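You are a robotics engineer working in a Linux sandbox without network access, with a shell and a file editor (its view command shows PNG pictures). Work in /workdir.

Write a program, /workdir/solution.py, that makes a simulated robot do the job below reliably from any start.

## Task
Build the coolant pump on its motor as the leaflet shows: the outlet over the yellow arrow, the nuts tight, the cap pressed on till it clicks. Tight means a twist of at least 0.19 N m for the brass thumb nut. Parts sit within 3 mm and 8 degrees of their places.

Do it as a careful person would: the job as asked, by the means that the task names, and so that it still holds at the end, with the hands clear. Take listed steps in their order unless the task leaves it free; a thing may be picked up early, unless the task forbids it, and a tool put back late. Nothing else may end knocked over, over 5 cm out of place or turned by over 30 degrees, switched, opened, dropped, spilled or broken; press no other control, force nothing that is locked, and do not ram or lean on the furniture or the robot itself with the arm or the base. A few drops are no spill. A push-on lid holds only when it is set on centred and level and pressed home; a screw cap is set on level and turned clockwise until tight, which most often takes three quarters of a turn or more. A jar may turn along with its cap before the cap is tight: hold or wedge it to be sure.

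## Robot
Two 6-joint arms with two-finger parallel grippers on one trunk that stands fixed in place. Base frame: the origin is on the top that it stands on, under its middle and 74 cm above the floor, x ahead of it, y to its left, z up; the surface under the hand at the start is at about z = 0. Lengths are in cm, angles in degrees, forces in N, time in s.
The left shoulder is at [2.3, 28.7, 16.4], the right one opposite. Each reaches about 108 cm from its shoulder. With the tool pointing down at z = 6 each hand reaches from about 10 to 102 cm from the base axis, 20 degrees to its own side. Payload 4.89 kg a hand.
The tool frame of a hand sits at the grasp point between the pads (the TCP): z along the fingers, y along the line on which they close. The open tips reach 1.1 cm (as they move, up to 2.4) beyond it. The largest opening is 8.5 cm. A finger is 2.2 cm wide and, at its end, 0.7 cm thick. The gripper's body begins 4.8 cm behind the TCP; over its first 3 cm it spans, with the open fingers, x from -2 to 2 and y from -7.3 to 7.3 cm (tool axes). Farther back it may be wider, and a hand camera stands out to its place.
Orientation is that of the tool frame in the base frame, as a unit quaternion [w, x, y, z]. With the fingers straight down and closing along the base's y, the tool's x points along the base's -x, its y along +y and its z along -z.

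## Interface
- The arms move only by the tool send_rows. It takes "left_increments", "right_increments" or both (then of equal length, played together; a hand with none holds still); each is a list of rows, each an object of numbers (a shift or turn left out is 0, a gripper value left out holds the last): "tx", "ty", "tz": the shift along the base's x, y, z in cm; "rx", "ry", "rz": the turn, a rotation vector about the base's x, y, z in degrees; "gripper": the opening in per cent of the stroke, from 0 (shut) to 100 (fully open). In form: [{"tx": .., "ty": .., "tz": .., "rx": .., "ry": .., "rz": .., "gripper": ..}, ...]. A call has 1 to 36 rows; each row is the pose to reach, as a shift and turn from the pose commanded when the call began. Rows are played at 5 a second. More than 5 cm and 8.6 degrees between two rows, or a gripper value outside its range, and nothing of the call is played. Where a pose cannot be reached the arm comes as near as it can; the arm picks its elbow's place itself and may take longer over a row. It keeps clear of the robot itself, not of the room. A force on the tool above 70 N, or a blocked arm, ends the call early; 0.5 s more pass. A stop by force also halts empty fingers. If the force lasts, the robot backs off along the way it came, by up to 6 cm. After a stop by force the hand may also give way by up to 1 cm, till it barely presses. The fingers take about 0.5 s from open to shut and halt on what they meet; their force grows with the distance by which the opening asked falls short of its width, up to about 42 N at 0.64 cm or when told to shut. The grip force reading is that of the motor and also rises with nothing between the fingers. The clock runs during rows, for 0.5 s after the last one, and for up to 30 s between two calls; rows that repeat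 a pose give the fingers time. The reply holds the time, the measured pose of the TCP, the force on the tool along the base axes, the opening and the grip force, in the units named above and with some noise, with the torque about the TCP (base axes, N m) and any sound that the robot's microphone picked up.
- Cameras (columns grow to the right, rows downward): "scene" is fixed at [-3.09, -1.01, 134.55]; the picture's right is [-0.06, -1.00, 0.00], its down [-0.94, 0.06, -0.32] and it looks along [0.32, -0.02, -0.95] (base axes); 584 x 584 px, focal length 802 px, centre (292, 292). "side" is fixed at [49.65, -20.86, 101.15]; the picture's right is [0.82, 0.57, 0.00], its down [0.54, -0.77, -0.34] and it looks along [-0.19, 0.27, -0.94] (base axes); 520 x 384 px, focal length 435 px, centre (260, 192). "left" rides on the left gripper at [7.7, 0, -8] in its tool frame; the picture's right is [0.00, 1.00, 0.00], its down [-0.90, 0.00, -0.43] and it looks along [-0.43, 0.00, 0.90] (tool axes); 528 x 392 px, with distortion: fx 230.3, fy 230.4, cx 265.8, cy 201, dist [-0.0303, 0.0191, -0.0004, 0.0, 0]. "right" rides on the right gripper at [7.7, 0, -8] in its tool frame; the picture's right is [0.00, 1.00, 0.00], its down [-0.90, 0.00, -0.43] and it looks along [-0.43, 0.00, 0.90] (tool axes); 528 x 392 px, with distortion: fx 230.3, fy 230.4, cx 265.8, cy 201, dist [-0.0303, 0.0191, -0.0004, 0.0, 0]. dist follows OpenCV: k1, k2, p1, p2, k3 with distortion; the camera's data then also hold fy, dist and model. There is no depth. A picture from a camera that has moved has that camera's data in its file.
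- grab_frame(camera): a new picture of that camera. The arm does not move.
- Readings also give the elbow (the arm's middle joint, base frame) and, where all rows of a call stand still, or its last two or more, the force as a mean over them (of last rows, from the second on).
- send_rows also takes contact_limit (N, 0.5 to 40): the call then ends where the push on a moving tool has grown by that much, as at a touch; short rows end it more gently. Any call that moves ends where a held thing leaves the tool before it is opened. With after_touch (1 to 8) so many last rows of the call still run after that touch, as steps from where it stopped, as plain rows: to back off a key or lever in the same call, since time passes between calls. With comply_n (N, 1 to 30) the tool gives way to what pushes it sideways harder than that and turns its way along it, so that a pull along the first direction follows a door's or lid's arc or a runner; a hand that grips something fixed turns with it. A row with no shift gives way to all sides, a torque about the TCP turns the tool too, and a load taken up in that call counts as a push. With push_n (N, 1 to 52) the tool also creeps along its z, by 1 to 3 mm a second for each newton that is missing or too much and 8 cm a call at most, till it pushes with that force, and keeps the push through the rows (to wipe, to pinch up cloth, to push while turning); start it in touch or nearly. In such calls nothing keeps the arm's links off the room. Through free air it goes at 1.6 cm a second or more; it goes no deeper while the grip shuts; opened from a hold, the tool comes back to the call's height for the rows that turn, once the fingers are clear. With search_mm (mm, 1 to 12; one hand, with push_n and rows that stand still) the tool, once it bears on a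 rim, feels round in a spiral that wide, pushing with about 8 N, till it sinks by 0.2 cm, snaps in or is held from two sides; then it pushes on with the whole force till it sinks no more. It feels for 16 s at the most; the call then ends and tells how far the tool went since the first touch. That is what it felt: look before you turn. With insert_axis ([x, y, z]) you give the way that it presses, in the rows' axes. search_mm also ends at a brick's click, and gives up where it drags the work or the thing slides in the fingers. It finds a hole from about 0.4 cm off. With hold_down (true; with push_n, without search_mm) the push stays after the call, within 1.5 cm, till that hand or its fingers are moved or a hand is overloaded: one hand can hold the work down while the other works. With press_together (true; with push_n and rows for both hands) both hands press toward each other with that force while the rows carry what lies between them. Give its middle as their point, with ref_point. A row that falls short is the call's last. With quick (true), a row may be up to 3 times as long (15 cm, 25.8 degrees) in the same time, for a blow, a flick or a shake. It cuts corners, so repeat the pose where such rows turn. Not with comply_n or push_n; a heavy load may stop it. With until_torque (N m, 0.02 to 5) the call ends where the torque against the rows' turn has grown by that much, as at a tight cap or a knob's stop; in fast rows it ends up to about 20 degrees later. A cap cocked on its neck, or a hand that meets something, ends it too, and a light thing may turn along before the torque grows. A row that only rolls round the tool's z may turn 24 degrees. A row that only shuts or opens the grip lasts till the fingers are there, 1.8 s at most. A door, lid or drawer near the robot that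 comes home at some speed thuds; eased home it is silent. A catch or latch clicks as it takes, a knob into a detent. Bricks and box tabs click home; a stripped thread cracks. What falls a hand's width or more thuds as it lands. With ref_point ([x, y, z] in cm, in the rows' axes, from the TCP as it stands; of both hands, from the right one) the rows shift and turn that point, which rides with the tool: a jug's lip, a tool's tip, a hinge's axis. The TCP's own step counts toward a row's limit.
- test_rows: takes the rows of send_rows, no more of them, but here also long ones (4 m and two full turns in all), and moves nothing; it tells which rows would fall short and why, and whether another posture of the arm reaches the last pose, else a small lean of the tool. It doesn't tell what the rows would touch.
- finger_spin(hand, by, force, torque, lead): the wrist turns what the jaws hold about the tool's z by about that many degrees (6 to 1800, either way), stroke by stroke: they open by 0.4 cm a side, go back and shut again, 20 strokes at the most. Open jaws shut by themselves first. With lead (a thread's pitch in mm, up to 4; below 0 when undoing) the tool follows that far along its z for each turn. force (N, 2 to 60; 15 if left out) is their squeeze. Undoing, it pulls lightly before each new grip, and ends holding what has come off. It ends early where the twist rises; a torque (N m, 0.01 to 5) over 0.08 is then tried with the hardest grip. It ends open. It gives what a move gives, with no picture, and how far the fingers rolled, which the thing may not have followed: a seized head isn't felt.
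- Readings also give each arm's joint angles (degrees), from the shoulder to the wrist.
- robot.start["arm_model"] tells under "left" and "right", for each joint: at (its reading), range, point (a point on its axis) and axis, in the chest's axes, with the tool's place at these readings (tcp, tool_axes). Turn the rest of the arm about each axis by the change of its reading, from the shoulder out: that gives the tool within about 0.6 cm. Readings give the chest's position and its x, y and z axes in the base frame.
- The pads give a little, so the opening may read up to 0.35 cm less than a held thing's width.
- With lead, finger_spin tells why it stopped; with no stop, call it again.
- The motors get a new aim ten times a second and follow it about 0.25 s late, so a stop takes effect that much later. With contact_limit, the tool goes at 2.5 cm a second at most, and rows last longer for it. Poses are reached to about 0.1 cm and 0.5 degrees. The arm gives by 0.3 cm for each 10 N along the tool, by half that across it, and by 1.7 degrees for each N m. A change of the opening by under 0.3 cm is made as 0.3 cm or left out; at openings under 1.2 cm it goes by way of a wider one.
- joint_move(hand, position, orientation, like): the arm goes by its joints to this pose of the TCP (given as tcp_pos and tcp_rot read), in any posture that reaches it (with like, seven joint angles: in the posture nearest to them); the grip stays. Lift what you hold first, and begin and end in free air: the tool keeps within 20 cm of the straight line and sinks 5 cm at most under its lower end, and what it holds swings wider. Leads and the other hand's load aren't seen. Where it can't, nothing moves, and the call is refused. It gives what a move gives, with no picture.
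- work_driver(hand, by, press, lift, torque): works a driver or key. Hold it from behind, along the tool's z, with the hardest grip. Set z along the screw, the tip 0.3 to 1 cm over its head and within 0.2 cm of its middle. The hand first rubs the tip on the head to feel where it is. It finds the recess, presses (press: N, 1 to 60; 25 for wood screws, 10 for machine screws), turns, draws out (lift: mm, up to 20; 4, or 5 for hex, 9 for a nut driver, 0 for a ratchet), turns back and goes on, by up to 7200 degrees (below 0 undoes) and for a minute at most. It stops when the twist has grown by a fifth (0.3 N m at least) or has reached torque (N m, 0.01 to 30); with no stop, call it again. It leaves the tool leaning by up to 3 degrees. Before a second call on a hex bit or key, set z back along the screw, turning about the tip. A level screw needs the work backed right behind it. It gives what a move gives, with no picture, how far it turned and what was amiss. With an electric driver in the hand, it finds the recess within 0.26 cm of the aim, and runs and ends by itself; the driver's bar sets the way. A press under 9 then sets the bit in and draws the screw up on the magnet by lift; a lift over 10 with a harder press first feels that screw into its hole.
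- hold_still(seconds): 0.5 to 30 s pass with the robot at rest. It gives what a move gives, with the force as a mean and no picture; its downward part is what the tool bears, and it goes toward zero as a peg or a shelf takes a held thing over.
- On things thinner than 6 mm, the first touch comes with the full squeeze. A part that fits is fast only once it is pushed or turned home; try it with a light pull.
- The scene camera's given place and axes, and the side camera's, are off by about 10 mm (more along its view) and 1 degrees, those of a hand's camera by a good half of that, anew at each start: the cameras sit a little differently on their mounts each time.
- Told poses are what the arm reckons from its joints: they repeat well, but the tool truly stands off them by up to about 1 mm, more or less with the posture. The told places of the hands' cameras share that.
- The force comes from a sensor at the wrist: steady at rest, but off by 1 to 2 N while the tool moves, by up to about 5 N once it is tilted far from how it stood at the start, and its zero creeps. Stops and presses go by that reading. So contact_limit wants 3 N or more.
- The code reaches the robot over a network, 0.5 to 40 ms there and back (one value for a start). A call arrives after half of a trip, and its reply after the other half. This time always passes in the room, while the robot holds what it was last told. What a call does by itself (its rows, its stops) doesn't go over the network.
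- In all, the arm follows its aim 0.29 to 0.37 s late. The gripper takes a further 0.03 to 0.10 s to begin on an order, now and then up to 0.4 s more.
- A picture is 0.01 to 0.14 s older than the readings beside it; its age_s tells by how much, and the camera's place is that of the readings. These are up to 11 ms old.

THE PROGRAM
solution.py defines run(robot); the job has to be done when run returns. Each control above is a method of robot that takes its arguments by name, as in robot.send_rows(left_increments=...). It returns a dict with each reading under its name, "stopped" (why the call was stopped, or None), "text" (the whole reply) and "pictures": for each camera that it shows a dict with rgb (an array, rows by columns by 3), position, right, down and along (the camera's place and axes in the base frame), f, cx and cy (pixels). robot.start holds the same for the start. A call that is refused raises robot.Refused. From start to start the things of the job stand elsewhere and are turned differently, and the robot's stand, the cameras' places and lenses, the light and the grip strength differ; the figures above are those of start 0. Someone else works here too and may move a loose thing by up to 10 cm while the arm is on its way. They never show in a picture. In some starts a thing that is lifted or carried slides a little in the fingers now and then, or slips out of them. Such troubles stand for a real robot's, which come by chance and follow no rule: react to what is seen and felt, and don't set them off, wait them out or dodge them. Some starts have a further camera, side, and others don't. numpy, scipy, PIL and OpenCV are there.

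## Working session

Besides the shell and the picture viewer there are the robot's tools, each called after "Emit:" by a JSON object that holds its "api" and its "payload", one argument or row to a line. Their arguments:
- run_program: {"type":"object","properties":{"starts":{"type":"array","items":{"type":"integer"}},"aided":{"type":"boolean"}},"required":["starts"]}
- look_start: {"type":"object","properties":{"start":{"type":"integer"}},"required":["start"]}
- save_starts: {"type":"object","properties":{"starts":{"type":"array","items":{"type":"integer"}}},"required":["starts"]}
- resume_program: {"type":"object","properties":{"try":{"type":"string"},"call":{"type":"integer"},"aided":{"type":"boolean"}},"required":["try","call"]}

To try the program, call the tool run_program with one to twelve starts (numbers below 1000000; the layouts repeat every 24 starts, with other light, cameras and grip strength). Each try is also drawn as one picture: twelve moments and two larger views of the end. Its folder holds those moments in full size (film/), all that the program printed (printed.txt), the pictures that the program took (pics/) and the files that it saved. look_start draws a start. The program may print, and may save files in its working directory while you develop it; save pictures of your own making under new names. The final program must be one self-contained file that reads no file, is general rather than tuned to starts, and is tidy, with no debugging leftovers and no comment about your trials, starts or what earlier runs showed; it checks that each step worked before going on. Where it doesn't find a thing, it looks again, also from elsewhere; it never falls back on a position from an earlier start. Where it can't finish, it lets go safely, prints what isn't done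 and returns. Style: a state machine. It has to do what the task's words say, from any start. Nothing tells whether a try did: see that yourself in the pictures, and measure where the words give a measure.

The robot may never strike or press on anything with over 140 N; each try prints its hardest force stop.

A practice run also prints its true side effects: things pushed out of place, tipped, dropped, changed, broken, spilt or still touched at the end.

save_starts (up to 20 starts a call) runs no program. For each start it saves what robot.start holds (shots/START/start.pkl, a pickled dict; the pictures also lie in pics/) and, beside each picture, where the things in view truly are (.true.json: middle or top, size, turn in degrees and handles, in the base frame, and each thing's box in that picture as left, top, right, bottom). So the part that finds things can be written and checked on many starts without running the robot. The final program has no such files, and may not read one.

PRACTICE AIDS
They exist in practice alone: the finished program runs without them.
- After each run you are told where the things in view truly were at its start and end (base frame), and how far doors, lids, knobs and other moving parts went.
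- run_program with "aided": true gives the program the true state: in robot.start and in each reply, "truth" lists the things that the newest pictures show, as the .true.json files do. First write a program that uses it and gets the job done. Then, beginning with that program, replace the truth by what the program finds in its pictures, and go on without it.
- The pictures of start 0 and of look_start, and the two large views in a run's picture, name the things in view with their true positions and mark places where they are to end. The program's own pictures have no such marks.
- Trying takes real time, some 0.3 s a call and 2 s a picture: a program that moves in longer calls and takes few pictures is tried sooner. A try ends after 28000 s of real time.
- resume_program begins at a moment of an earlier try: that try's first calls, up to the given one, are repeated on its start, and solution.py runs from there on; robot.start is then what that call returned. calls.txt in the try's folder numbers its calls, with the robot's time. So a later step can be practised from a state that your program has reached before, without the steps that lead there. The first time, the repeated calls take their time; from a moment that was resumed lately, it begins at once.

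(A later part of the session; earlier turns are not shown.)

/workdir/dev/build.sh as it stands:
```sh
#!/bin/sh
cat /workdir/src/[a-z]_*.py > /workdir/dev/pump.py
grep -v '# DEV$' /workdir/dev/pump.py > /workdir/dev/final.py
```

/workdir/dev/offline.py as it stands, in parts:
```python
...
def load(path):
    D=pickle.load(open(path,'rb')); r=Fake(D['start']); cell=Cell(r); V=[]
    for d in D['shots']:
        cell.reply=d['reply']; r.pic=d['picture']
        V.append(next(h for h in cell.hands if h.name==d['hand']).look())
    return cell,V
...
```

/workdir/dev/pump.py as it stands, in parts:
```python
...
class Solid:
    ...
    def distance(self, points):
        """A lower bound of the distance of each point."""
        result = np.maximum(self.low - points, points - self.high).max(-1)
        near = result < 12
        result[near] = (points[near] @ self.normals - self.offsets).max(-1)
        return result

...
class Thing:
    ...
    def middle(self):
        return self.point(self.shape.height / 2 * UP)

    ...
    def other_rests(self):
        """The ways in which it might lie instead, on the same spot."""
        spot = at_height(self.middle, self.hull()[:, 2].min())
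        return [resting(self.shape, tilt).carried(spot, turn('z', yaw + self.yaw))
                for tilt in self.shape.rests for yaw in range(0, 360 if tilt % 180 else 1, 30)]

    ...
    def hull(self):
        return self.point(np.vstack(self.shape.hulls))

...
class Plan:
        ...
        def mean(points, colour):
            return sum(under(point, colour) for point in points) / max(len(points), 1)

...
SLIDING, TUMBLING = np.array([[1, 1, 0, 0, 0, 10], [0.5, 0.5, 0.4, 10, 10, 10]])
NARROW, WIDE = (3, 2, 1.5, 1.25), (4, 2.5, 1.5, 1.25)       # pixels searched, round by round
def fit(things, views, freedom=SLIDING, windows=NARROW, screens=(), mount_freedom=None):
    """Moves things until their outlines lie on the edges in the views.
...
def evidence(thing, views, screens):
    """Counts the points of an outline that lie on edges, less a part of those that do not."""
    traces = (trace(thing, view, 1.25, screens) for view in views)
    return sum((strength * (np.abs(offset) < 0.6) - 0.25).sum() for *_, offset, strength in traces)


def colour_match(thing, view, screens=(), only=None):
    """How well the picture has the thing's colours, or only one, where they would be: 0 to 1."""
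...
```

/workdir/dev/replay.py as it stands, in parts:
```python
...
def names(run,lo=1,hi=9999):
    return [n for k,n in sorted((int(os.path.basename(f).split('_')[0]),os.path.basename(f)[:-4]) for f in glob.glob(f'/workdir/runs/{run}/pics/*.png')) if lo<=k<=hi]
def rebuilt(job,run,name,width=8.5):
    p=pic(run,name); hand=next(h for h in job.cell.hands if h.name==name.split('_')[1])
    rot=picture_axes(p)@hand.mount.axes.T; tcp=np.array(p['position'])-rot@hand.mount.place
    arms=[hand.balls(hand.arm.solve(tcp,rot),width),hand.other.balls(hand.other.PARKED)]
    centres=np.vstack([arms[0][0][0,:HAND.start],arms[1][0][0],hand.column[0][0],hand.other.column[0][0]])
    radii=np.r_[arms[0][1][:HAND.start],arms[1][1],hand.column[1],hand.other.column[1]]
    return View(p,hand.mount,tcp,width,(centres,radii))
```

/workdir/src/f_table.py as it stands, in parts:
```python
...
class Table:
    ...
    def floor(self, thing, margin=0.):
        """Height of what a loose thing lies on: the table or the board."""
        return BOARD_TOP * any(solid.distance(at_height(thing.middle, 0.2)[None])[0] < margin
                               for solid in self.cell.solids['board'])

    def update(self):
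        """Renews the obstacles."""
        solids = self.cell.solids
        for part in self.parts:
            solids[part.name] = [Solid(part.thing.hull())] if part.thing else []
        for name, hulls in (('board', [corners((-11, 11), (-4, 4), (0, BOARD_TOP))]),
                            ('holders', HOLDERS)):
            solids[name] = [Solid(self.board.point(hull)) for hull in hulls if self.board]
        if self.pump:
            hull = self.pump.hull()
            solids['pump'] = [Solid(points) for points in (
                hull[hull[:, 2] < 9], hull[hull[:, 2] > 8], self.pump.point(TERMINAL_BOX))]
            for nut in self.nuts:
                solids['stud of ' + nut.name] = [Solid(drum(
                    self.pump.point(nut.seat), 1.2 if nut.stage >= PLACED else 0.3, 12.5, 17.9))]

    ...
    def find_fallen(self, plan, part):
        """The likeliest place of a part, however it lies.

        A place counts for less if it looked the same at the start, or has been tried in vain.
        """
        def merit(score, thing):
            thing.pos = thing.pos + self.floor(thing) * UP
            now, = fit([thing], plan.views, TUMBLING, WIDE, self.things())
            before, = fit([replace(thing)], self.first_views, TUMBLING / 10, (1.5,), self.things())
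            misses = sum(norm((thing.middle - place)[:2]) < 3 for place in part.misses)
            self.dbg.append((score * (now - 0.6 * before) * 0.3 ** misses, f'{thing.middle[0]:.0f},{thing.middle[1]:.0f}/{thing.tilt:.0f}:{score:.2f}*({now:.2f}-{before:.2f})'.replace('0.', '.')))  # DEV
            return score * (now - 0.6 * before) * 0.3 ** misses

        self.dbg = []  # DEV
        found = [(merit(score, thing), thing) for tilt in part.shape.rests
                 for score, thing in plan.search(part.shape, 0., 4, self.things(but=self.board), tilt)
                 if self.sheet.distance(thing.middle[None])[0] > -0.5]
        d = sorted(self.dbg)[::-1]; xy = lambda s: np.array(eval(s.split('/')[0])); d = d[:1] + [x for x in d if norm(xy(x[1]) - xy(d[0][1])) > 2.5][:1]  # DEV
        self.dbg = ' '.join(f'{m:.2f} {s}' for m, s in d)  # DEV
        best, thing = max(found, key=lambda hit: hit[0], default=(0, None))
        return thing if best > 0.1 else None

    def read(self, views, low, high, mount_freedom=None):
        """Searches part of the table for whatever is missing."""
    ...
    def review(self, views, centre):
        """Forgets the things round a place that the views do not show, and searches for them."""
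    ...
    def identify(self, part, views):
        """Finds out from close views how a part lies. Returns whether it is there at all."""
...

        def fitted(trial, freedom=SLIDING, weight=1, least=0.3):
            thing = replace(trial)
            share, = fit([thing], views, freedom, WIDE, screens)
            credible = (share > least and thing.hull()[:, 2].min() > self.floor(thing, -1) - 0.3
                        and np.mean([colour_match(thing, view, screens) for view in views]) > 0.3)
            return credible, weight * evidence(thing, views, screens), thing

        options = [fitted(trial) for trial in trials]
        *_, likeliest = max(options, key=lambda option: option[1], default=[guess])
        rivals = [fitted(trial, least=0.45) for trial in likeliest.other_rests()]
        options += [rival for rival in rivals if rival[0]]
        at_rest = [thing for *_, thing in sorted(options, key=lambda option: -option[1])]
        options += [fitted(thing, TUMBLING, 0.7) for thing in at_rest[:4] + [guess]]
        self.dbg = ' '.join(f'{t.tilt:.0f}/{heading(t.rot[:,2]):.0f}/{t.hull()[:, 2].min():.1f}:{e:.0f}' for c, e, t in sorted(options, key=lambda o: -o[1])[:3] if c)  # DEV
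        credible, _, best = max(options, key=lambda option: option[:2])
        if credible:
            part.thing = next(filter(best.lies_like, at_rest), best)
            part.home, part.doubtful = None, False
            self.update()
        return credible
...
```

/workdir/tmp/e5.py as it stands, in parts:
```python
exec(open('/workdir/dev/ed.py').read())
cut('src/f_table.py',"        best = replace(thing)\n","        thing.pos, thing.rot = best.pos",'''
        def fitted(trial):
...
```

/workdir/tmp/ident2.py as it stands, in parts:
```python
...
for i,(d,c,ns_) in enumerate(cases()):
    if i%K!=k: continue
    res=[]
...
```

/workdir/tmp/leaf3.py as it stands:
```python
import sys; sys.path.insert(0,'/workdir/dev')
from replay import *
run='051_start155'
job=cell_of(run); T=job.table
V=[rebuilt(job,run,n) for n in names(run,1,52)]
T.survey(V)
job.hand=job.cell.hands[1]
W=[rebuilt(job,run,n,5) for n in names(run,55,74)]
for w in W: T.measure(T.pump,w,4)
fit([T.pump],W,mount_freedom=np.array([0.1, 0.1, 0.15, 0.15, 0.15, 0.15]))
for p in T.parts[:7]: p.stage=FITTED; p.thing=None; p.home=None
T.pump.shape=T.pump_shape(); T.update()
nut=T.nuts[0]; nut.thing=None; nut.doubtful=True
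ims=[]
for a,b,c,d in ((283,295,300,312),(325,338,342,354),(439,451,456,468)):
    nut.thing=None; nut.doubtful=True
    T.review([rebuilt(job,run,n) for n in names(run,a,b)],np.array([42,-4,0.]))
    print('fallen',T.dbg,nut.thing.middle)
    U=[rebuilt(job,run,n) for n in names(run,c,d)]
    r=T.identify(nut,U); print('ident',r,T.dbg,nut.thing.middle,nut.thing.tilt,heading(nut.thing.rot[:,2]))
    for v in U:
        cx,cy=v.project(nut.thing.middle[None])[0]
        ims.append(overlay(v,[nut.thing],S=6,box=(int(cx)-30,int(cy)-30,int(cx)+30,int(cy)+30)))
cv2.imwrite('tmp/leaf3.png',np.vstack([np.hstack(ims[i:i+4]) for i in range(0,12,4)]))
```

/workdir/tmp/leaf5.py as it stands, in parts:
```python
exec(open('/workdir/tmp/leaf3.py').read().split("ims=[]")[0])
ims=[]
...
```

```bash
cd /workdir; python3 - <<'EOF'
p='src/f_table.py'; s=open(p).read()
old=s[s.index("        def fitted(trial, freedom=SLIDING"):s.index("        at_rest = [thing for")]
new='''        def fitted(trial, freedom=SLIDING, weight=1, strict=False):
            thing = replace(trial)
            share, = fit([thing], views, freedom, WIDE, screens)
            credible = (share > (0.45 if strict or self.may_be_printed(thing) else 0.3)
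                        and thing.hull()[:, 2].min() > self.floor(thing, -1) - 0.3
                        and np.mean([colour_match(thing, view, screens) for view in views]) > 0.3)
            return credible, weight * evidence(thing, views, screens), thing

        options = [fitted(trial) for trial in trials]
        *_, likeliest = max(options, key=lambda option: option[1], default=[guess])
        rivals = [fitted(trial, strict=True) for trial in likeliest.other_rests()]
        options += [rival for rival in rivals if rival[0]]
'''
s=s.replace(old,new)
old='''                 if self.sheet.distance(thing.middle[None])[0] > -0.5]
'''
new='''                 if not self.may_be_printed(thing)]
'''
assert old in s; s=s.replace(old,new)
old='''    def update(self):
        """Renews the obstacles."""
'''
new='''    def may_be_printed(self, thing):
        """Whether a thing seems to lie within the leaflet, as the drawings on it do."""
        return self.sheet.distance(thing.middle[None])[0] < -0.5

'''+old
assert old in s; s=s.replace(old,new)
open(p,'w').write(s)
EOF
sh dev/build.sh; cat > tmp/leaf6.py <<'EOF'
exec(open('/workdir/tmp/leaf3.py').read().split("ims=[]")[0])
nut.thing=None; nut.doubtful=True; nut.misses=[np.array([40.5,-3,1])]
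T.review([rebuilt(job,run,n) for n in names(run,369,381)],np.array([42,-4,0.]))
print(T.dbg,nut.thing and nut.thing.middle)
U=[rebuilt(job,run,n) for n in names(run,386,396)]
g=nut.thing
r=T.identify(nut,U); print('ident',r,T.dbg,nut.thing.middle,nut.thing.tilt,T.sheet.distance(nut.thing.middle[None]),fit([replace(nut.thing)],U,SLIDING/100,(1.25,)))
EOF
python3 tmp/leaf6.py
sed -e 's/    if i%K!=k: continue/    if i%K!=k or f"{os.path.basename(d)} {c} " not in WANT: continue/' -e 's/^k,K=/WANT=open("\/workdir\/tmp\/want.txt").read()\nk,K=/' -e 's/\[0\]:.0f}/[0]:.2f}/' tmp/ident2.py > tmp/ident3.py; grep -h " L-\?[01] " tmp/id0.txt tmp/id1.txt > tmp/want.txt; export OMP_NUM_THREADS=1 OPENBLAS_NUM_THREADS=1; (python3 tmp/ident3.py 0/2 & python3 tmp/ident3.py 1/2; wait) | cut -c1-160
```

```text
0.17 53,22/73:.55*(.53-.37) 0.11 40,-3/54:.73*(.49-.00) [52.787 21.725  1.121]
ident False  [52.787 21.725  1.121] 73.07423001743076 [-0.669] [np.float64(0.26921615470834326)]
ok  ok  030_start12 189 strainer | 28.1,13.3,1.05 t180 y0 s0.69 L1.23 4s | 28.1,13.3,1.05 t180 y0 s0.69 L1.23 6s | 28.2,13.3,1.1 t180
BAD BAD 031_start0 126 cap | 56.1,1.3,0.88 t180 y-0 s0.70 L1.02 3s | 56.1,1.3,0.88 t180 y180 s0.72 L1.02 7s | none
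ok  ok  030_start9 319 cap | 52.3,-3.7,1.54 t86 y-93 s0.68 L-0.18 2s | 52.3,-3.7,1.54 t86 y-93 s0.68 L-0.18 3s | 52.3,-3.8,1.3 t86
BAD BAD 031_start0 808 ust ring | 60.7,20.2,0.94 t90 y175 s0.36 L-0.94 2s | none 3s | 59.1,16.2,0.8 t90
BAD ok  031_start0 735 ust ring | 60.9,20.3,0.94 t90 y-1 s0.30 L-0.94 3s | 59.1,16.1,0.94 t90 y-3 s0.55 L-0.23 2s | 59.1,16.2,0.8 t90
ok  ok  031_start18 136 seal | 25.9,9.0,0.94 t17 y-165 s0.91 L1.30 2s | 25.9,9.0,0.94 t17 y-165 s0.91 L1.30 3s | 25.9,9.0,1.0 t17
BAD ok  031_start23 359 ust ring | 41.1,1.8,0.94 t90 y-125 s0.38 L-0.94 5s | none 4s | none
BAD ok  031_start23 88 mb nut 1 | 55.9,-9.9,1.04 t45 y23 s0.33 L-1.04 3s | none 8s | none
BAD BAD 031_start23 322 ust ring | 40.1,1.2,0.94 t90 y-121 s0.28 L-0.65 4s | 40.2,1.9,0.25 t0 y0 s0.27 L-0.25 3s | none
ok  ok  031_start23 650 impeller | 32.5,5.4,1.80 t69 y-98 s0.39 L0.84 6s | 32.5,5.4,1.80 t69 y-98 s0.39 L0.84 9s | 32.5,5.4,1.7 t68
BAD ok  031_start3 267 mb nut 1 | 54.7,-4.3,1.22 t90 y-5 s0.37 L-1.22 4s | none 9s | none
BAD BAD 031_start3 222 mb nut 1 | 54.9,18.9,1.22 t90 y-1 s0.20 L-0.63 3s | 54.9,18.9,1.22 t90 y-1 s0.20 L-0.63 5s | none
BAD BAD 034_start52 404 mb nut 2 | 51.2,-8.7,0.75 t0 y0 s0.56 L1.02 4s | 51.2,-8.7,0.75 t0 y0 s0.56 L1.02 6s | 51.3,-8.5,0.9 t10
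BAD ok  031_start6 458 mb nut 1 | 54.6,-15.1,1.22 t90 y-34 s0.32 L-1.20 3s | none 5s | none
```

```bash
cd /workdir; python3 - <<'EOF'
import cv2,numpy as np,glob,os,json
run='051_start156'; tiles=[]
fs=[f for f in sorted(glob.glob(f'/workdir/runs/{run}/pics/*.png')) if 347<=int(os.path.basename(f)[:3])<=527]
for n in fs:
    d=json.load(open(n[:-4]+'.json'))
    im=cv2.resize(cv2.imread(n),None,fx=.5,fy=.5,interpolation=cv2.INTER_AREA)
    cv2.putText(im,os.path.basename(n)[:5]+' '+','.join(f'{x:.0f}' for x in d['position']),(4,14),cv2.FONT_HERSHEY_SIMPLEX,.5,(0,0,255),2); tiles.append(im)
while len(tiles)%7: tiles.append(np.zeros_like(tiles[0]))
cv2.imwrite('/workdir/tmp/s156.png',np.vstack([np.hstack(tiles[i:i+7]) for i in range(0,len(tiles),7)]))
EOF
```

```text
(no output)
```

View /workdir/tmp/s156.png

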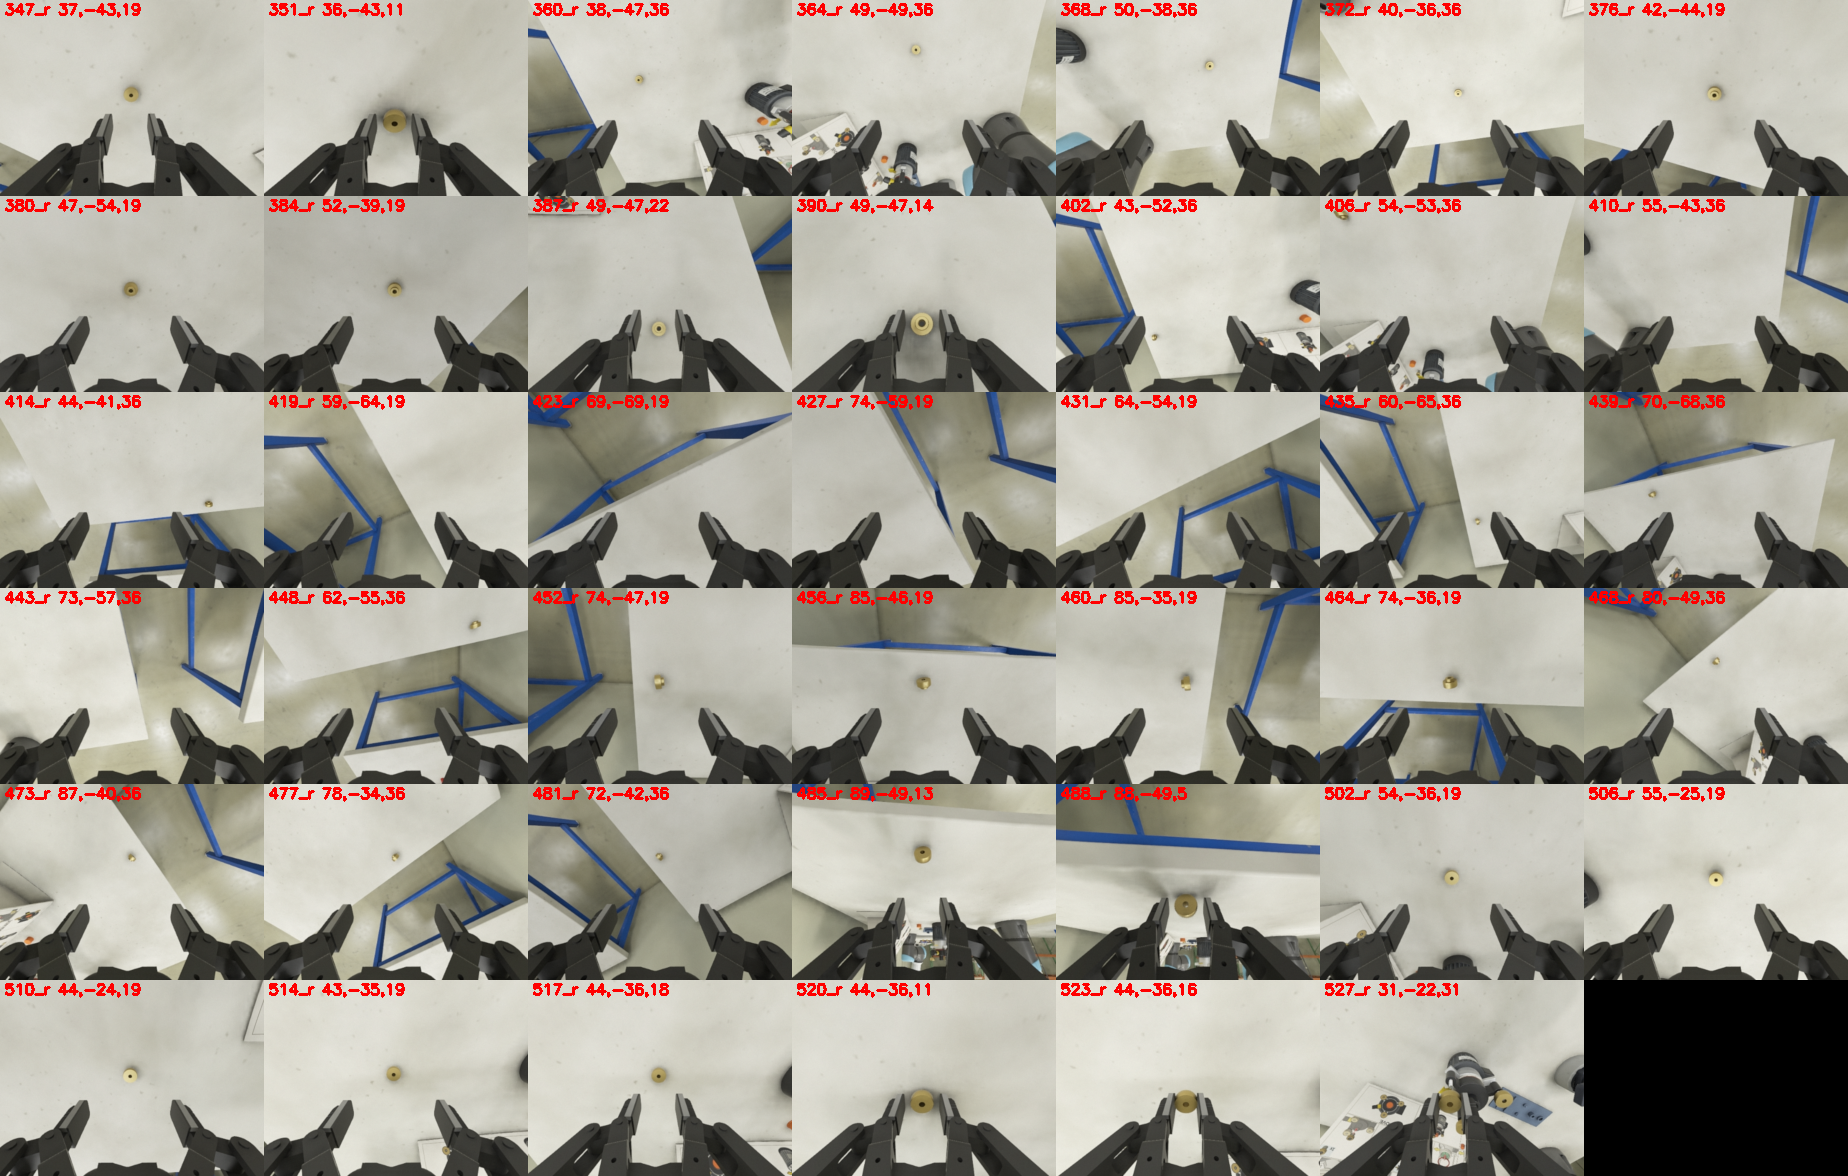

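```bash
cd /workdir; sh dev/build.sh; cp dev/final.py solution.py; cp solution.py tmp/final_052.py; rm -rf tmp/src_052; cp -r src tmp/src_052; python3 -m py_compile solution.py && echo ok; awk 'length>104' solution.py | wc -l; grep -n "DEV\|note(\|open(\|pickle\|dbg" solution.py; diff tmp/final_051.py solution.py
```

```text
ok
0
907a908,913
>     def other_rests(self):
>         """The ways in which it might lie instead, on the same spot."""
>         spot = at_height(self.middle, self.hull()[:, 2].min())
>         return [resting(self.shape, tilt).carried(spot, turn('z', yaw + self.yaw))
>                 for tilt in self.shape.rests for yaw in range(0, 360 if tilt % 180 else 1, 30)]
> 
1223a1230,1233
>     def may_be_printed(self, thing):
>         """Whether a thing seems to lie within the leaflet, as the drawings on it do."""
>         return self.sheet.distance(thing.middle[None])[0] < -0.5
> 
1276c1286
<                  if self.sheet.distance(thing.middle[None])[0] > -0.5]
---
>                  if not self.may_be_printed(thing)]
1351c1361
<         def fitted(trial, freedom, weight):
---
>         def fitted(trial, freedom=SLIDING, weight=1, strict=False):
1354c1364,1365
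<             credible = (share > 0.3 and thing.hull()[:, 2].min() > self.floor(thing, -1) - 0.3
---
>             credible = (share > (0.45 if strict or self.may_be_printed(thing) else 0.3)
>                         and thing.hull()[:, 2].min() > self.floor(thing, -1) - 0.3
1358,1359c1369,1373
<         options = sorted((fitted(trial, SLIDING, 1) for trial in trials), key=lambda o: -o[1])
<         at_rest = [thing for *_, thing in options]
---
>         options = [fitted(trial) for trial in trials]
>         *_, likeliest = max(options, key=lambda option: option[1], default=[guess])
>         rivals = [fitted(trial, strict=True) for trial in likeliest.other_rests()]
>         options += [rival for rival in rivals if rival[0]]
>         at_rest = [thing for *_, thing in sorted(options, key=lambda option: -option[1])]
```

Emit:
{"api": "run_program", "payload": {
  "starts": [158,159,160,161,162,163]
}}

```text
start 158: the program ran to its end; ended at 898 s after 602 calls; force stops 0; side effects: none; picture: runs/053_start158/film.png
truly, at the start (base frame, cm): pump motor middle [7.1, -14.6, 8.9], turned 146.0 degrees; white rear casing middle [42.9, -29.9, 2.1], turned 68.0 degrees; ceramic spindle middle [27.7, 15.9, 3.4], turned -102.0 degrees; carbon thrust ring middle [24.9, 11.9, 1.7], turned -102.0 degrees; carbon thrust ring middle [29.0, 11.0, 1.7], turned -102.0 degrees; green impeller middle [27.8, -20.1, 1.5], turned 99.0 degrees; red casing seal middle [25.5, 5.1, 1.6], turned -102.0 degrees; black front casing middle [18.2, -31.8, 2.3], turned 148.0 degrees; brass inlet strainer middle [40.5, 22.8, 1.1], turned -24.0 degrees; brass thumb nut middle [34.8, -15.0, 0.8], turned -44.0 degrees; brass thumb nut middle [35.9, -36.5, 0.8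], turned 76.0 degrees; brass thumb nut middle [36.1, -3.3, 0.8], turned -105.0 degrees; orange inlet cap middle [26.8, -44.0, 0.9], turned 166.0 degrees; pump leaflet middle [63.2, -25.0, 13.3], turned -80.0 degrees
truly, at the end (base frame, cm): pump motor middle [7.0, -14.7, 8.9], turned 146.0 degrees; white rear casing middle [6.8, -14.0, 11.5], turned 63.0 degrees; ceramic spindle middle [6.8, -14.0, 12.7], turned -76.0 degrees; carbon thrust ring middle [6.8, -14.1, 14.4], turned -110.0 degrees; carbon thrust ring middle [6.8, -14.0, 10.9], turned -60.0 degrees; green impeller middle [6.8, -14.1, 12.7], turned 78.0 degrees; red casing seal middle [6.9, -14.0, 13.3], turned -48.0 degrees; black front casing middle [5.7, -14.6, 15.8], turned 146.0 degrees; brass inlet strainer middle [6.9, -14.0, 17.7], turned -46.0 degrees; brass thumb nut middle [11.3, -14.3, 16.8], turned -63.0 degrees; brass thumb nut middle [4.3, -17.7, 16.8], turned 24.0 degrees; brass thumb nut middle [4.9, -9.9, 16.8], turned -142.0 degrees; orange inlet cap middle [6.9, -14.0, 18.2], turned 163.0 degrees
The pump is built.

start 159: the program ran to its end; ended at 860 s after 624 calls; force stops 0; side effects: none; picture: runs/053_start159/film.png
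truly, at the start (base frame, cm): pump motor middle [16.7, 4.5, 8.9], turned 85.0 degrees; white rear casing middle [18.1, -8.2, 2.1], turned -28.0 degrees; ceramic spindle middle [36.7, 16.5, 3.4], turned -81.0 degrees; carbon thrust ring middle [35.4, 11.8, 1.7], turned -81.0 degrees; carbon thrust ring middle [39.5, 12.4, 1.7], turned -81.0 degrees; green impeller middle [21.1, 28.6, 1.5], turned 12.0 degrees; red casing seal middle [38.3, 5.7, 1.6], turned -81.0 degrees; black front casing middle [41.2, -9.4, 2.3], turned 33.0 degrees; brass inlet strainer middle [54.7, 32.7, 1.1], turned 43.0 degrees; brass thumb nut middle [30.5, -5.0, 0.8], turned 14.0 degrees; brass thumb nut middle [45.0, -23.2, 0.8], turned -120.0 degrees; brass thumb nut middle [47.6, 10.0, 0.8], turned 104.0 degrees; orange inlet cap middle [35.4, -21.5, 0.9], turned 175.0 degrees; pump leaflet middle [63.0, -11.3, 13.3], turned -86.0 degrees; pump parts board middle [37.3, 12.6, 1.1], turned -81.0 degrees
truly, at the end (base frame, cm): pump motor middle [16.5, 4.4, 8.9], turned 80.0 degrees; white rear casing middle [17.2, 4.9, 11.5], turned 7.0 degrees; green impeller middle [17.3, 5.0, 12.7], turned 6.0 degrees; red casing seal middle [17.2, 4.9, 13.3], turned -54.0 degrees; black front casing middle [16.1, 5.7, 15.8], turned 81.0 degrees; brass inlet strainer middle [17.1, 4.8, 17.7], turned 3.0 degrees; brass thumb nut middle [20.0, 8.4, 16.8], turned 25.0 degrees; brass thumb nut middle [12.7, 5.6, 16.8], turned -112.0 degrees; brass thumb nut middle [18.7, 0.7, 16.8], turned 95.0 degrees; orange inlet cap middle [17.1, 4.9, 18.2], turned -119.0 degrees; pump parts board middle [37.3, 12.6, 1.1], turned -81.0 degrees
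The pump is built.

start 160: the program ran to its end; ended at 931 s after 627 calls; force stops 0; side effects: none; picture: runs/053_start160/film.png
truly, at the start (base frame, cm): pump motor middle [25.6, -9.0, 8.9], turned 39.0 degrees; white rear casing middle [8.9, -11.7, 2.1], turned -36.0 degrees; ceramic spindle middle [12.6, 9.3, 3.4], turned -44.0 degrees; carbon thrust ring middle [14.5, 4.8, 1.7], turned -44.0 degrees; carbon thrust ring middle [17.4, 7.8, 1.7], turned -44.0 degrees; green impeller middle [14.5, -5.8, 1.5], turned 178.0 degrees; red casing seal middle [20.6, 1.7, 1.6], turned -44.0 degrees; black front casing middle [34.7, -23.7, 2.3], turned -120.0 degrees; brass inlet strainer middle [27.2, 8.8, 1.1], turned 70.0 degrees; brass thumb nut middle [38.4, -6.6, 0.8], turned -9.0 degrees; brass thumb nut middle [64.8, -21.5, 0.8], turned -50.0 degrees; brass thumb nut middle [35.9, -35.8, 0.8], turned -151.0 degrees; orange inlet cap middle [51.0, -21.0, 0.9], turned -169.0 degrees; pump leaflet middle [52.3, 3.0, 13.3], turned -45.0 degrees
truly, at the end (base frame, cm): pump motor middle [25.5, -9.1, 8.9], turned 38.0 degrees; white rear casing middle [26.3, -9.2, 11.5], turned -73.0 degrees; ceramic spindle middle [26.3, -9.2, 12.7], turned 177.0 degrees; carbon thrust ring middle [26.3, -9.3, 14.4], turned -131.0 degrees; carbon thrust ring middle [26.3, -9.3, 10.9], turned 11.0 degrees; green impeller middle [26.3, -9.3, 12.7], turned -176.0 degrees; red casing seal middle [26.3, -9.2, 13.3], turned -36.0 degrees; black front casing middle [26.1, -7.9, 15.8], turned 39.0 degrees; brass inlet strainer middle [26.3, -9.2, 17.7], turned 33.0 degrees; brass thumb nut middle [30.8, -8.5, 16.8], turned 3.0 degrees; brass thumb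 nut middle [23.5, -5.6, 16.8], turned -65.0 degrees; brass thumb nut middle [24.7, -13.3, 16.8], turned -96.0 degrees; orange inlet cap middle [26.3, -9.1, 18.2], turned 157.0 degrees; pump leaflet middle [52.3, 3.0, 13.3], turned -45.0 degrees; pump parts board middle [15.5, 6.5, 1.1], turned -44.0 degrees
The pump is built.

start 161: the program ran to its end; ended at 1374 s after 911 calls; force stops 0; side effects: none; picture: runs/053_start161/film.png
truly, at the start (base frame, cm): pump motor middle [29.6, -16.4, 8.9], turned 133.0 degrees; white rear casing middle [-6.2, -8.2, 2.1], turned 121.0 degrees; ceramic spindle middle [9.6, 7.8, 3.4], turned -36.0 degrees; carbon thrust ring middle [12.1, 3.6, 1.7], turned -36.0 degrees; carbon thrust ring middle [14.5, 7.0, 1.7], turned -36.0 degrees; green impeller middle [21.4, 21.4, 1.5], turned -136.0 degrees; red casing seal middle [18.5, 1.4, 1.6], turned -36.0 degrees; black front casing middle [38.6, -27.8, 2.3], turned 7.0 degrees; brass inlet strainer middle [33.6, -3.3, 1.1], turned -30.0 degrees; brass thumb nut middle [55.7, -29.9, 0.8], turned 85.0 degrees; brass thumb nut middle [26.9, -5.6, 0.8], turned -122.0 degrees; brass thumb nut middle [31.6, -44.4, 0.8], turned 159.0 degrees; orange inlet cap middle [45.8, -16.5, 0.9], turned 178.0 degrees; pump leaflet middle [50.9, 9.7, 13.3], turned -34.0 degrees
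truly, at the end (base frame, cm): pump motor middle [29.5, -16.4, 8.9], turned 133.0 degrees; white rear casing middle [29.4, -15.7, 11.5], turned 73.0 degrees; ceramic spindle middle [29.3, -15.7, 12.7], turned -135.0 degrees; carbon thrust ring middle [29.3, -15.7, 14.4], turned -38.0 degrees; carbon thrust ring middle [29.3, -15.7, 10.9], turned -71.0 degrees; green impeller middle [29.3, -15.7, 12.7], turned 116.0 degrees; red casing seal middle [29.3, -15.8, 13.3], turned -63.0 degrees; black front casing middle [28.1, -16.0, 15.8], turned 133.0 degrees; brass inlet strainer middle [29.4, -15.7, 17.7], turned 13.0 degrees; brass thumb nut middle [28.4, -11.3, 16.8], turned 115.0 degrees; brass thumb nut middle [33.7, -16.9, 16.8], turned -140.0 degrees; brass thumb nut middle [26.1, -18.7, 16.8], turned 156.0 degrees; orange inlet cap middle [29.4, -15.7, 18.2], turned 160.0 degrees; pump leaflet middle [50.9, 9.7, 13.3], turned -34.0 degrees; pump parts board middle [12.8, 5.5, 1.1], turned -36.0 degrees
Setback: the front casing does not go in.
The pump is built.

start 162: the program ran to its end; ended at 974 s after 632 calls; force stops 0; side effects: none; picture: runs/053_start162/film.png
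truly, at the start (base frame, cm): pump motor middle [26.6, -7.6, 8.9], turned -132.0 degrees; white rear casing middle [19.2, 13.6, 2.1], turned -162.0 degrees; ceramic spindle middle [5.7, 8.5, 3.4], turned -44.0 degrees; carbon thrust ring middle [7.5, 4.0, 1.7], turned -44.0 degrees; carbon thrust ring middle [10.5, 7.0, 1.7], turned -44.0 degrees; green impeller middle [-2.6, -10.1, 1.5], turned -177.0 degrees; red casing seal middle [13.6, 0.9, 1.6], turned -44.0 degrees; black front casing middle [7.6, -20.1, 2.3], turned 139.0 degrees; brass inlet strainer middle [12.0, -12.4, 1.1], turned -165.0 degrees; brass thumb nut middle [32.2, -19.2, 0.8], turned 21.0 degrees; brass thumb nut middle [53.1, -37.3, 0.8], turned 22.0 degrees; brass thumb nut middle [48.4, -30.5, 0.8], turned -56.0 degrees; orange inlet cap middle [36.5, -35.0, 0.9], turned -125.0 degrees; pump leaflet middle [49.4, 0.7, 13.3], turned -47.0 degrees
truly, at the end (base frame, cm): pump motor middle [26.7, -7.1, 8.9], turned -127.0 degrees; white rear casing middle [25.9, -7.3, 11.5], turned -140.0 degrees; ceramic spindle middle [25.8, -7.3, 12.7], turned 8.0 degrees; carbon thrust ring middle [25.8, -7.3, 14.4], turned -128.0 degrees; carbon thrust ring middle [25.9, -7.3, 10.9], turned -32.0 degrees; green impeller middle [25.8, -7.3, 12.7], turned 160.0 degrees; red casing seal middle [25.9, -7.3, 13.3], turned -65.0 degrees; black front casing middle [26.5, -8.4, 15.8], turned -127.0 degrees; brass inlet strainer middle [26.0, -7.2, 17.7], turned -141.0 degrees; brass thumb nut middle [21.8, -9.0, 16.8], turned 34.0 degrees; brass thumb nut middle [29.5, -9.9, 16.8], turned 29.0 degrees; brass thumb nut middle [26.4, -2.8, 16.8], turned -19.0 degrees; orange inlet cap middle [26.0,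 -7.2, 18.2], turned -116.0 degrees; pump leaflet middle [49.4, 0.7, 13.3], turned -47.0 degrees; pump parts board middle [8.6, 5.7, 1.1], turned -44.0 degrees
The pump is built.

start 163: the program ran to its end; ended at 920 s after 613 calls; force stops 0; side effects: none; picture: runs/053_start163/film.png
truly, at the start (base frame, cm): pump motor middle [21.9, 2.2, 8.9], turned 62.0 degrees; white rear casing middle [52.1, 25.3, 2.1], turned 83.0 degrees; ceramic spindle middle [36.5, 23.1, 3.4], turned -82.0 degrees; carbon thrust ring middle [35.1, 18.4, 1.7], turned -82.0 degrees; carbon thrust ring middle [39.3, 18.9, 1.7], turned -82.0 degrees; green impeller middle [9.3, 12.4, 1.5], turned -133.0 degrees; red casing seal middle [37.9, 12.2, 1.6], turned -82.0 degrees; black front casing middle [26.5, -25.5, 2.3], turned 69.0 degrees; brass inlet strainer middle [45.3, -8.0, 1.1], turned -58.0 degrees; brass thumb nut middle [46.5, -43.5, 0.8], turned -56.0 degrees; brass thumb nut middle [50.2, -23.2, 0.8], turned 75.0 degrees; brass thumb nut middle [41.1, -15.5, 0.8], turned -22.0 degrees; orange inlet cap middle [49.1, -16.6, 0.9], turned 71.0 degrees; pump leaflet middle [64.2, -11.6, 13.3], turned -89.0 degrees; pump parts board middle [37.0, 19.1, 1.1], turned -82.0 degrees
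truly, at the end (base frame, cm): pump motor middle [22.3, 2.1, 8.9], turned 57.0 degrees; white rear casing middle [23.1, 2.3, 11.5], turned 125.0 degrees; carbon thrust ring middle [23.0, 2.3, 10.9], turned -88.0 degrees; green impeller middle [23.0, 2.3, 12.7], turned -152.0 degrees; red casing seal middle [23.1, 2.3, 13.3], turned -108.0 degrees; black front casing middle [22.5, 3.4, 15.8], turned 57.0 degrees; brass inlet strainer middle [23.1, 2.2, 17.7], turned -78.0 degrees; brass thumb nut middle [27.1, 4.3, 16.8], turned 18.0 degrees; brass thumb nut middle [19.3, 4.8, 16.8], turned 54.0 degrees; brass thumb nut middle [22.8, -2.2, 16.8], turned 3.0 degrees; orange inlet cap middle [23.1, 2.2, 18.2], turned 38.0 degrees; pump parts board middle [37.0, 19.1, 1.1], turned -82.0 degrees
The pump is built.
```

Emit:
{"api": "run_program", "payload": {
  "starts": [164,165,166,167,168,169]
}}

```text
start 164: the program ran to its end; ended at 948 s after 649 calls; force stops 0; side effects: none; picture: runs/054_start164/film.png
truly, at the start (base frame, cm): pump motor middle [30.1, 14.8, 8.9], turned -135.0 degrees; white rear casing middle [38.7, 38.8, 2.1], turned 53.0 degrees; ceramic spindle middle [49.0, 34.3, 3.4], turned -133.0 degrees; carbon thrust ring middle [44.5, 32.4, 1.7], turned -133.0 degrees; carbon thrust ring middle [47.5, 29.5, 1.7], turned -133.0 degrees; green impeller middle [46.2, 48.6, 1.5], turned -177.0 degrees; red casing seal middle [41.5, 26.3, 1.6], turned -133.0 degrees; black front casing middle [8.1, 17.2, 2.3], turned 38.0 degrees; brass inlet strainer middle [39.3, 10.1, 1.1], turned -160.0 degrees; brass thumb nut middle [25.5, -0.6, 0.8], turned 26.0 degrees; brass thumb nut middle [21.2, -7.4, 0.8], turned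 -120.0 degrees; brass thumb nut middle [13.5, 10.4, 0.8], turned 52.0 degrees; orange inlet cap middle [9.0, -4.2, 0.9], turned -138.0 degrees; pump leaflet middle [53.3, 0.4, 13.3], turned -142.0 degrees
truly, at the end (base frame, cm): pump motor middle [29.9, 14.9, 8.9], turned -138.0 degrees; white rear casing middle [29.2, 15.0, 11.5], turned -60.0 degrees; ceramic spindle middle [29.2, 15.0, 12.7], turned -137.0 degrees; carbon thrust ring middle [29.2, 15.0, 14.4], turned -152.0 degrees; carbon thrust ring middle [29.2, 15.0, 10.9], turned -157.0 degrees; green impeller middle [29.2, 15.0, 12.7], turned 57.0 degrees; red casing seal middle [29.2, 14.9, 13.3], turned 178.0 degrees; black front casing middle [29.5, 13.6, 15.8], turned -138.0 degrees; brass inlet strainer middle [29.2, 14.8, 17.7], turned -151.0 degrees; brass thumb nut middle [30.5, 19.2, 16.8], turned 39.0 degrees; brass thumb nut middle [32.2, 11.6, 16.8], turned -133.0 degrees; brass thumb nut middle [24.8, 14.0, 16.8], turned 37.0 degrees; orange inlet cap middle [29.2, 14.9, 18.1], turned -22.0 degrees; pump leaflet middle [53.3, 0.4, 13.3], turned -142.0 degrees; pump parts board middle [46.3, 31.4, 1.1], turned -133.0 degrees
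The pump is built.

start 165: the program ran to its end; ended at 1028 s after 664 calls; force stops 0; side effects: none; picture: runs/054_start165/film.png
truly, at the start (base frame, cm): pump motor middle [20.4, -32.5, 8.9], turned -131.0 degrees; white rear casing middle [41.8, -9.8, 2.1], turned -138.0 degrees; ceramic spindle middle [41.8, 23.7, 3.4], turned -90.0 degrees; carbon thrust ring middle [39.8, 19.2, 1.7], turned -90.0 degrees; carbon thrust ring middle [44.0, 19.2, 1.7], turned -90.0 degrees; green impeller middle [18.2, 24.0, 1.5], turned 155.0 degrees; red casing seal middle [41.8, 12.7, 1.6], turned -90.0 degrees; black front casing middle [15.4, 1.9, 2.3], turned 90.0 degrees; brass inlet strainer middle [26.9, 28.1, 1.1], turned -52.0 degrees; brass thumb nut middle [33.2, 5.8, 0.8], turned -84.0 degrees; brass thumb nut middle [35.7, -27.1, 0.8], turned 132.0 degrees; brass thumb nut middle [34.5, -9.3, 0.8], turned 103.0 degrees; orange inlet cap middle [27.7, -4.9, 0.9], turned -82.0 degrees; pump leaflet middle [67.7, 0.0, 13.3], turned -96.0 degrees; pump parts board middle [41.8, 19.7, 1.1], turned -90.0 degrees
truly, at the end (base frame, cm): pump motor middle [20.3, -32.6, 8.9], turned -131.0 degrees; white rear casing middle [19.6, -32.8, 11.5], turned -118.0 degrees; ceramic spindle middle [19.6, -32.8, 12.7], turned 149.0 degrees; carbon thrust ring middle [19.6, -32.8, 14.4], turned -100.0 degrees; carbon thrust ring middle [19.6, -32.8, 10.9], turned -152.0 degrees; green impeller middle [19.7, -32.8, 12.7], turned 98.0 degrees; red casing seal middle [19.6, -32.7, 13.3], turned -132.0 degrees; black front casing middle [20.0, -34.0, 15.8], turned -132.0 degrees; brass inlet strainer middle [19.6, -32.8, 17.7], turned -141.0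 degrees; brass thumb nut middle [15.3, -34.2, 16.8], turned -131.0 degrees; brass thumb nut middle [22.9, -35.7, 16.8], turned 69.0 degrees; brass thumb nut middle [20.5, -28.3, 16.8], turned 65.0 degrees; orange inlet cap middle [19.6, -32.8, 18.2], turned -108.0 degrees
The pump is built.

start 166: the program ran to its end; ended at 964 s after 724 calls; force stops 0; side effects: none; picture: runs/054_start166/film.png
truly, at the start (base frame, cm): pump motor middle [26.7, -4.3, 8.9], turned 11.0 degrees; white rear casing middle [39.6, 32.7, 2.1], turned -78.0 degrees; ceramic spindle middle [37.6, 20.0, 3.4], turned -93.0 degrees; carbon thrust ring middle [35.4, 15.6, 1.7], turned -93.0 degrees; carbon thrust ring middle [39.6, 15.4, 1.7], turned -93.0 degrees; green impeller middle [28.5, 38.2, 1.5], turned -49.0 degrees; red casing seal middle [37.1, 9.0, 1.6], turned -93.0 degrees; black front casing middle [25.8, -20.5, 2.3], turned 172.0 degrees; brass inlet strainer middle [28.8, 11.9, 1.1], turned -77.0 degrees; brass thumb nut middle [47.1, -4.7, 0.8], turned -31.0 degrees; brass thumb nut middle [29.2, -31.9, 0.8], turned -53.0 degrees; brass thumb nut middle [41.3, -5.3, 0.8], turned 132.0 degrees; orange inlet cap middle [41.6, -33.9, 0.9], turned 28.0 degrees; pump leaflet middle [65.4, -0.6, 13.3], turned -106.0 degrees; pump parts board middle [37.5, 16.0, 1.1], turned -93.0 degrees
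truly, at the end (base frame, cm): pump motor middle [26.8, -4.2, 8.9], turned 11.0 degrees; white rear casing middle [27.5, -4.6, 11.5], turned -160.0 degrees; ceramic spindle middle [27.5, -4.5, 12.7], turned -112.0 degrees; carbon thrust ring middle [27.6, -4.5, 14.4], turned -138.0 degrees; carbon thrust ring middle [27.6, -4.5, 10.9], turned -83.0 degrees; green impeller middle [27.6, -4.5, 12.7], turned -137.0 degrees; red casing seal middle [27.5, -4.6, 13.3], turned -65.0 degrees; black front casing middle [27.9, -3.3, 15.8], turned 11.0 degrees; brass inlet strainer middle [27.5, -4.5, 17.7], turned -21.0 degrees; brass thumb nut middle [26.6, -0.1, 16.8], turned -47.0 degrees; brass thumb nut middle [31.7, -6.0, 16.8], turned -37.0 degrees; brass thumb nut middle [24.1, -7.5, 16.8], turned 135.0 degrees; orange inlet cap middle [27.5, -4.5, 18.2], turned 84.0 degrees; pump parts board middle [37.5, 16.0, 1.1], turned -93.0 degrees
Setback: stopped in row 8 (right hand): the held thing left the tool; the commanded pose is now the measured one.
Setback: the thumb nut 3 is not between the fingers.
The pump is built.

start 167: the program ran to its end; ended at 936 s after 649 calls; force stops 0; side effects: none; picture: runs/054_start167/film.png
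truly, at the start (base frame, cm): pump motor middle [11.2, -15.2, 8.9], turned 80.0 degrees; white rear casing middle [-6.7, -8.8, 2.1], turned -12.0 degrees; ceramic spindle middle [7.3, 8.0, 3.4], turned -44.0 degrees; carbon thrust ring middle [9.1, 3.4, 1.7], turned -44.0 degrees; carbon thrust ring middle [12.0, 6.5, 1.7], turned -44.0 degrees; green impeller middle [20.0, 7.8, 1.5], turned 56.0 degrees; red casing seal middle [15.2, 0.4, 1.6], turned -44.0 degrees; black front casing middle [30.6, -29.2, 2.3], turned 44.0 degrees; brass inlet strainer middle [28.5, -15.1, 1.1], turned 175.0 degrees; brass thumb nut middle [37.0, -17.5, 0.8], turned 115.0 degrees; brass thumb nut middle [25.1, -11.1, 0.8], turned -49.0 degrees; brass thumb nut middle [42.9, -28.5, 0.8], turned 73.0 degrees; orange inlet cap middle [39.5, -35.6, 0.9], turned 123.0 degrees; pump leaflet middle [48.6, 5.4, 13.3], turned -38.0 degrees
truly, at the end (base frame, cm): pump motor middle [11.1, -15.2, 8.9], turned 76.0 degrees; white rear casing middle [11.7, -14.8, 11.5], turned 3.0 degrees; ceramic spindle middle [11.6, -14.7, 12.7], turned -125.0 degrees; carbon thrust ring middle [11.6, -14.8, 14.4], turned -164.0 degrees; carbon thrust ring middle [11.6, -14.8, 10.9], turned -61.0 degrees; green impeller middle [11.6, -14.8, 12.7], turned 75.0 degrees; red casing seal middle [11.7, -14.8, 13.3], turned -89.0 degrees; black front casing middle [10.8, -13.8, 15.8], turned 75.0 degrees; brass inlet strainer middle [11.7, -14.7, 17.7], turned -152.0 degrees; brass thumb nut middle [14.9, -11.5, 16.8], turned 139.0 degrees; brass thumb nut middle [13.0, -19.1, 16.8], turned -57.0 degrees; brass thumb nut middle [7.4, -13.7, 16.8], turned 85.0 degrees; orange inlet cap middle [11.7,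 -14.7, 18.2], turned -146.0 degrees; pump parts board middle [10.2, 5.2, 1.1], turned -44.0 degrees
Setback: the impeller is not between the fingers.
The pump is built.

start 168: the program ran to its end; ended at 960 s after 629 calls; force stops 0; side effects: none; picture: runs/054_start168/film.png
truly, at the start (base frame, cm): pump motor middle [44.3, -22.5, 8.9], turned -116.0 degrees; white rear casing middle [36.2, -8.8, 2.1], turned -138.0 degrees; ceramic spindle middle [30.8, 26.5, 3.4], turned -68.0 degrees; carbon thrust ring middle [30.6, 21.6, 1.7], turned -68.0 degrees; carbon thrust ring middle [34.5, 23.2, 1.7], turned -68.0 degrees; green impeller middle [27.5, -1.5, 1.5], turned 87.0 degrees; red casing seal middle [34.9, 16.3, 1.6], turned -68.0 degrees; black front casing middle [20.2, -16.2, 2.3], turned -163.0 degrees; brass inlet strainer middle [23.0, 5.8, 1.1], turned -51.0 degrees; brass thumb nut middle [44.5, -6.0, 0.8], turned -74.0 degrees; brass thumb nut middle [31.7, -21.7, 0.8], turned 28.0 degrees; brass thumb nut middle [21.8, -29.4, 0.8], turned -66.0 degrees; orange inlet cap middle [44.9, 0.2, 0.9], turned -149.0 degrees; pump leaflet middle [67.5, 0.9, 13.3], turned -97.0 degrees; pump parts board middle [32.3, 22.8, 1.1], turned -68.0 degrees
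truly, at the end (base frame, cm): pump motor middle [44.0, -22.4, 8.9], turned -120.0 degrees; white rear casing middle [43.2, -22.7, 11.5], turned 163.0 degrees; ceramic spindle middle [43.2, -22.7, 12.7], turned -111.0 degrees; carbon thrust ring middle [43.2, -22.8, 14.4], turned -136.0 degrees; carbon thrust ring middle [43.2, -22.8, 10.9], turned -83.0 degrees; green impeller middle [43.2, -22.8, 12.7], turned -17.0 degrees; red casing seal middle [43.2, -22.7, 13.3], turned -73.0 degrees; black front casing middle [43.9, -23.8, 15.8], turned -120.0 degrees; brass inlet strainer middle [43.3, -22.7, 17.7], turned -156.0 degrees; brass thumb nut middle [47.2, -24.9, 16.8], turned -151.0 degrees; brass thumb nut middle [39.4, -24.9, 16.8], turned 25.0 degrees; brass thumb nut middle [43.3, -18.1, 16.8], turned -54.0 degrees; orange inlet cap middle [43.3, -22.7, 18.2], turned 121.0 degrees; pump leaflet middle [67.5, 0.9, 13.3], turned -97.0 degrees
The pump is built.

start 169: the program ran to its end; ended at 908 s after 609 calls; force stops 0; side effects: none; picture: runs/054_start169/film.png
truly, at the start (base frame, cm): pump motor middle [23.5, 12.5, 8.9], turned -93.0 degrees; white rear casing middle [22.5, 31.5, 2.1], turned 32.0 degrees; ceramic spindle middle [40.9, 38.3, 3.4], turned -87.0 degrees; carbon thrust ring middle [39.1, 33.7, 1.7], turned -87.0 degrees; carbon thrust ring middle [43.3, 33.9, 1.7], turned -87.0 degrees; green impeller middle [20.4, 45.6, 1.5], turned 177.0 degrees; red casing seal middle [41.4, 27.3, 1.6], turned -87.0 degrees; black front casing middle [23.2, -17.9, 2.3], turned 113.0 degrees; brass inlet strainer middle [51.4, 22.5, 1.1], turned 172.0 degrees; brass thumb nut middle [31.7, 20.2, 0.8], turned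 177.0 degrees; brass thumb nut middle [40.8, -20.6, 0.8], turned -53.0 degrees; brass thumb nut middle [24.2, 1.1, 0.8], turned 121.0 degrees; orange inlet cap middle [39.7, 2.0, 0.9], turned 56.0 degrees; pump leaflet middle [69.6, 7.0, 13.3], turned -94.0 degrees; pump parts board middle [41.1, 34.3, 1.1], turned -87.0 degrees
truly, at the end (base frame, cm): pump motor middle [24.5, 12.3, 8.9], turned -94.0 degrees; white rear casing middle [23.9, 11.7, 11.5], turned -33.0 degrees; ceramic spindle middle [23.9, 11.6, 12.7], turned -30.0 degrees; carbon thrust ring middle [23.9, 11.7, 14.4], turned -50.0 degrees; carbon thrust ring middle [24.0, 11.7, 10.9], turned -116.0 degrees; green impeller middle [23.9, 11.6, 12.7], turned -169.0 degrees; red casing seal middle [23.9, 11.7, 13.3], turned -50.0 degrees; black front casing middle [25.0, 11.0, 15.8], turned -94.0 degrees; brass inlet strainer middle [23.9, 11.7, 17.7], turned -133.0 degrees; brass thumb nut middle [21.4, 8.0, 16.8], turned 166.0 degrees; brass thumb nut middle [28.4, 11.4, 16.8], turned -50.0 degrees; brass thumb nut middle [22.0, 15.7, 16.8], turned 121.0 degrees; orange inlet cap middle [23.9, 11.7, 18.2], turned 82.0 degrees; pump parts board middle [41.1, 34.3, 1.1], turned -87.0 degrees
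The pump is built.
```

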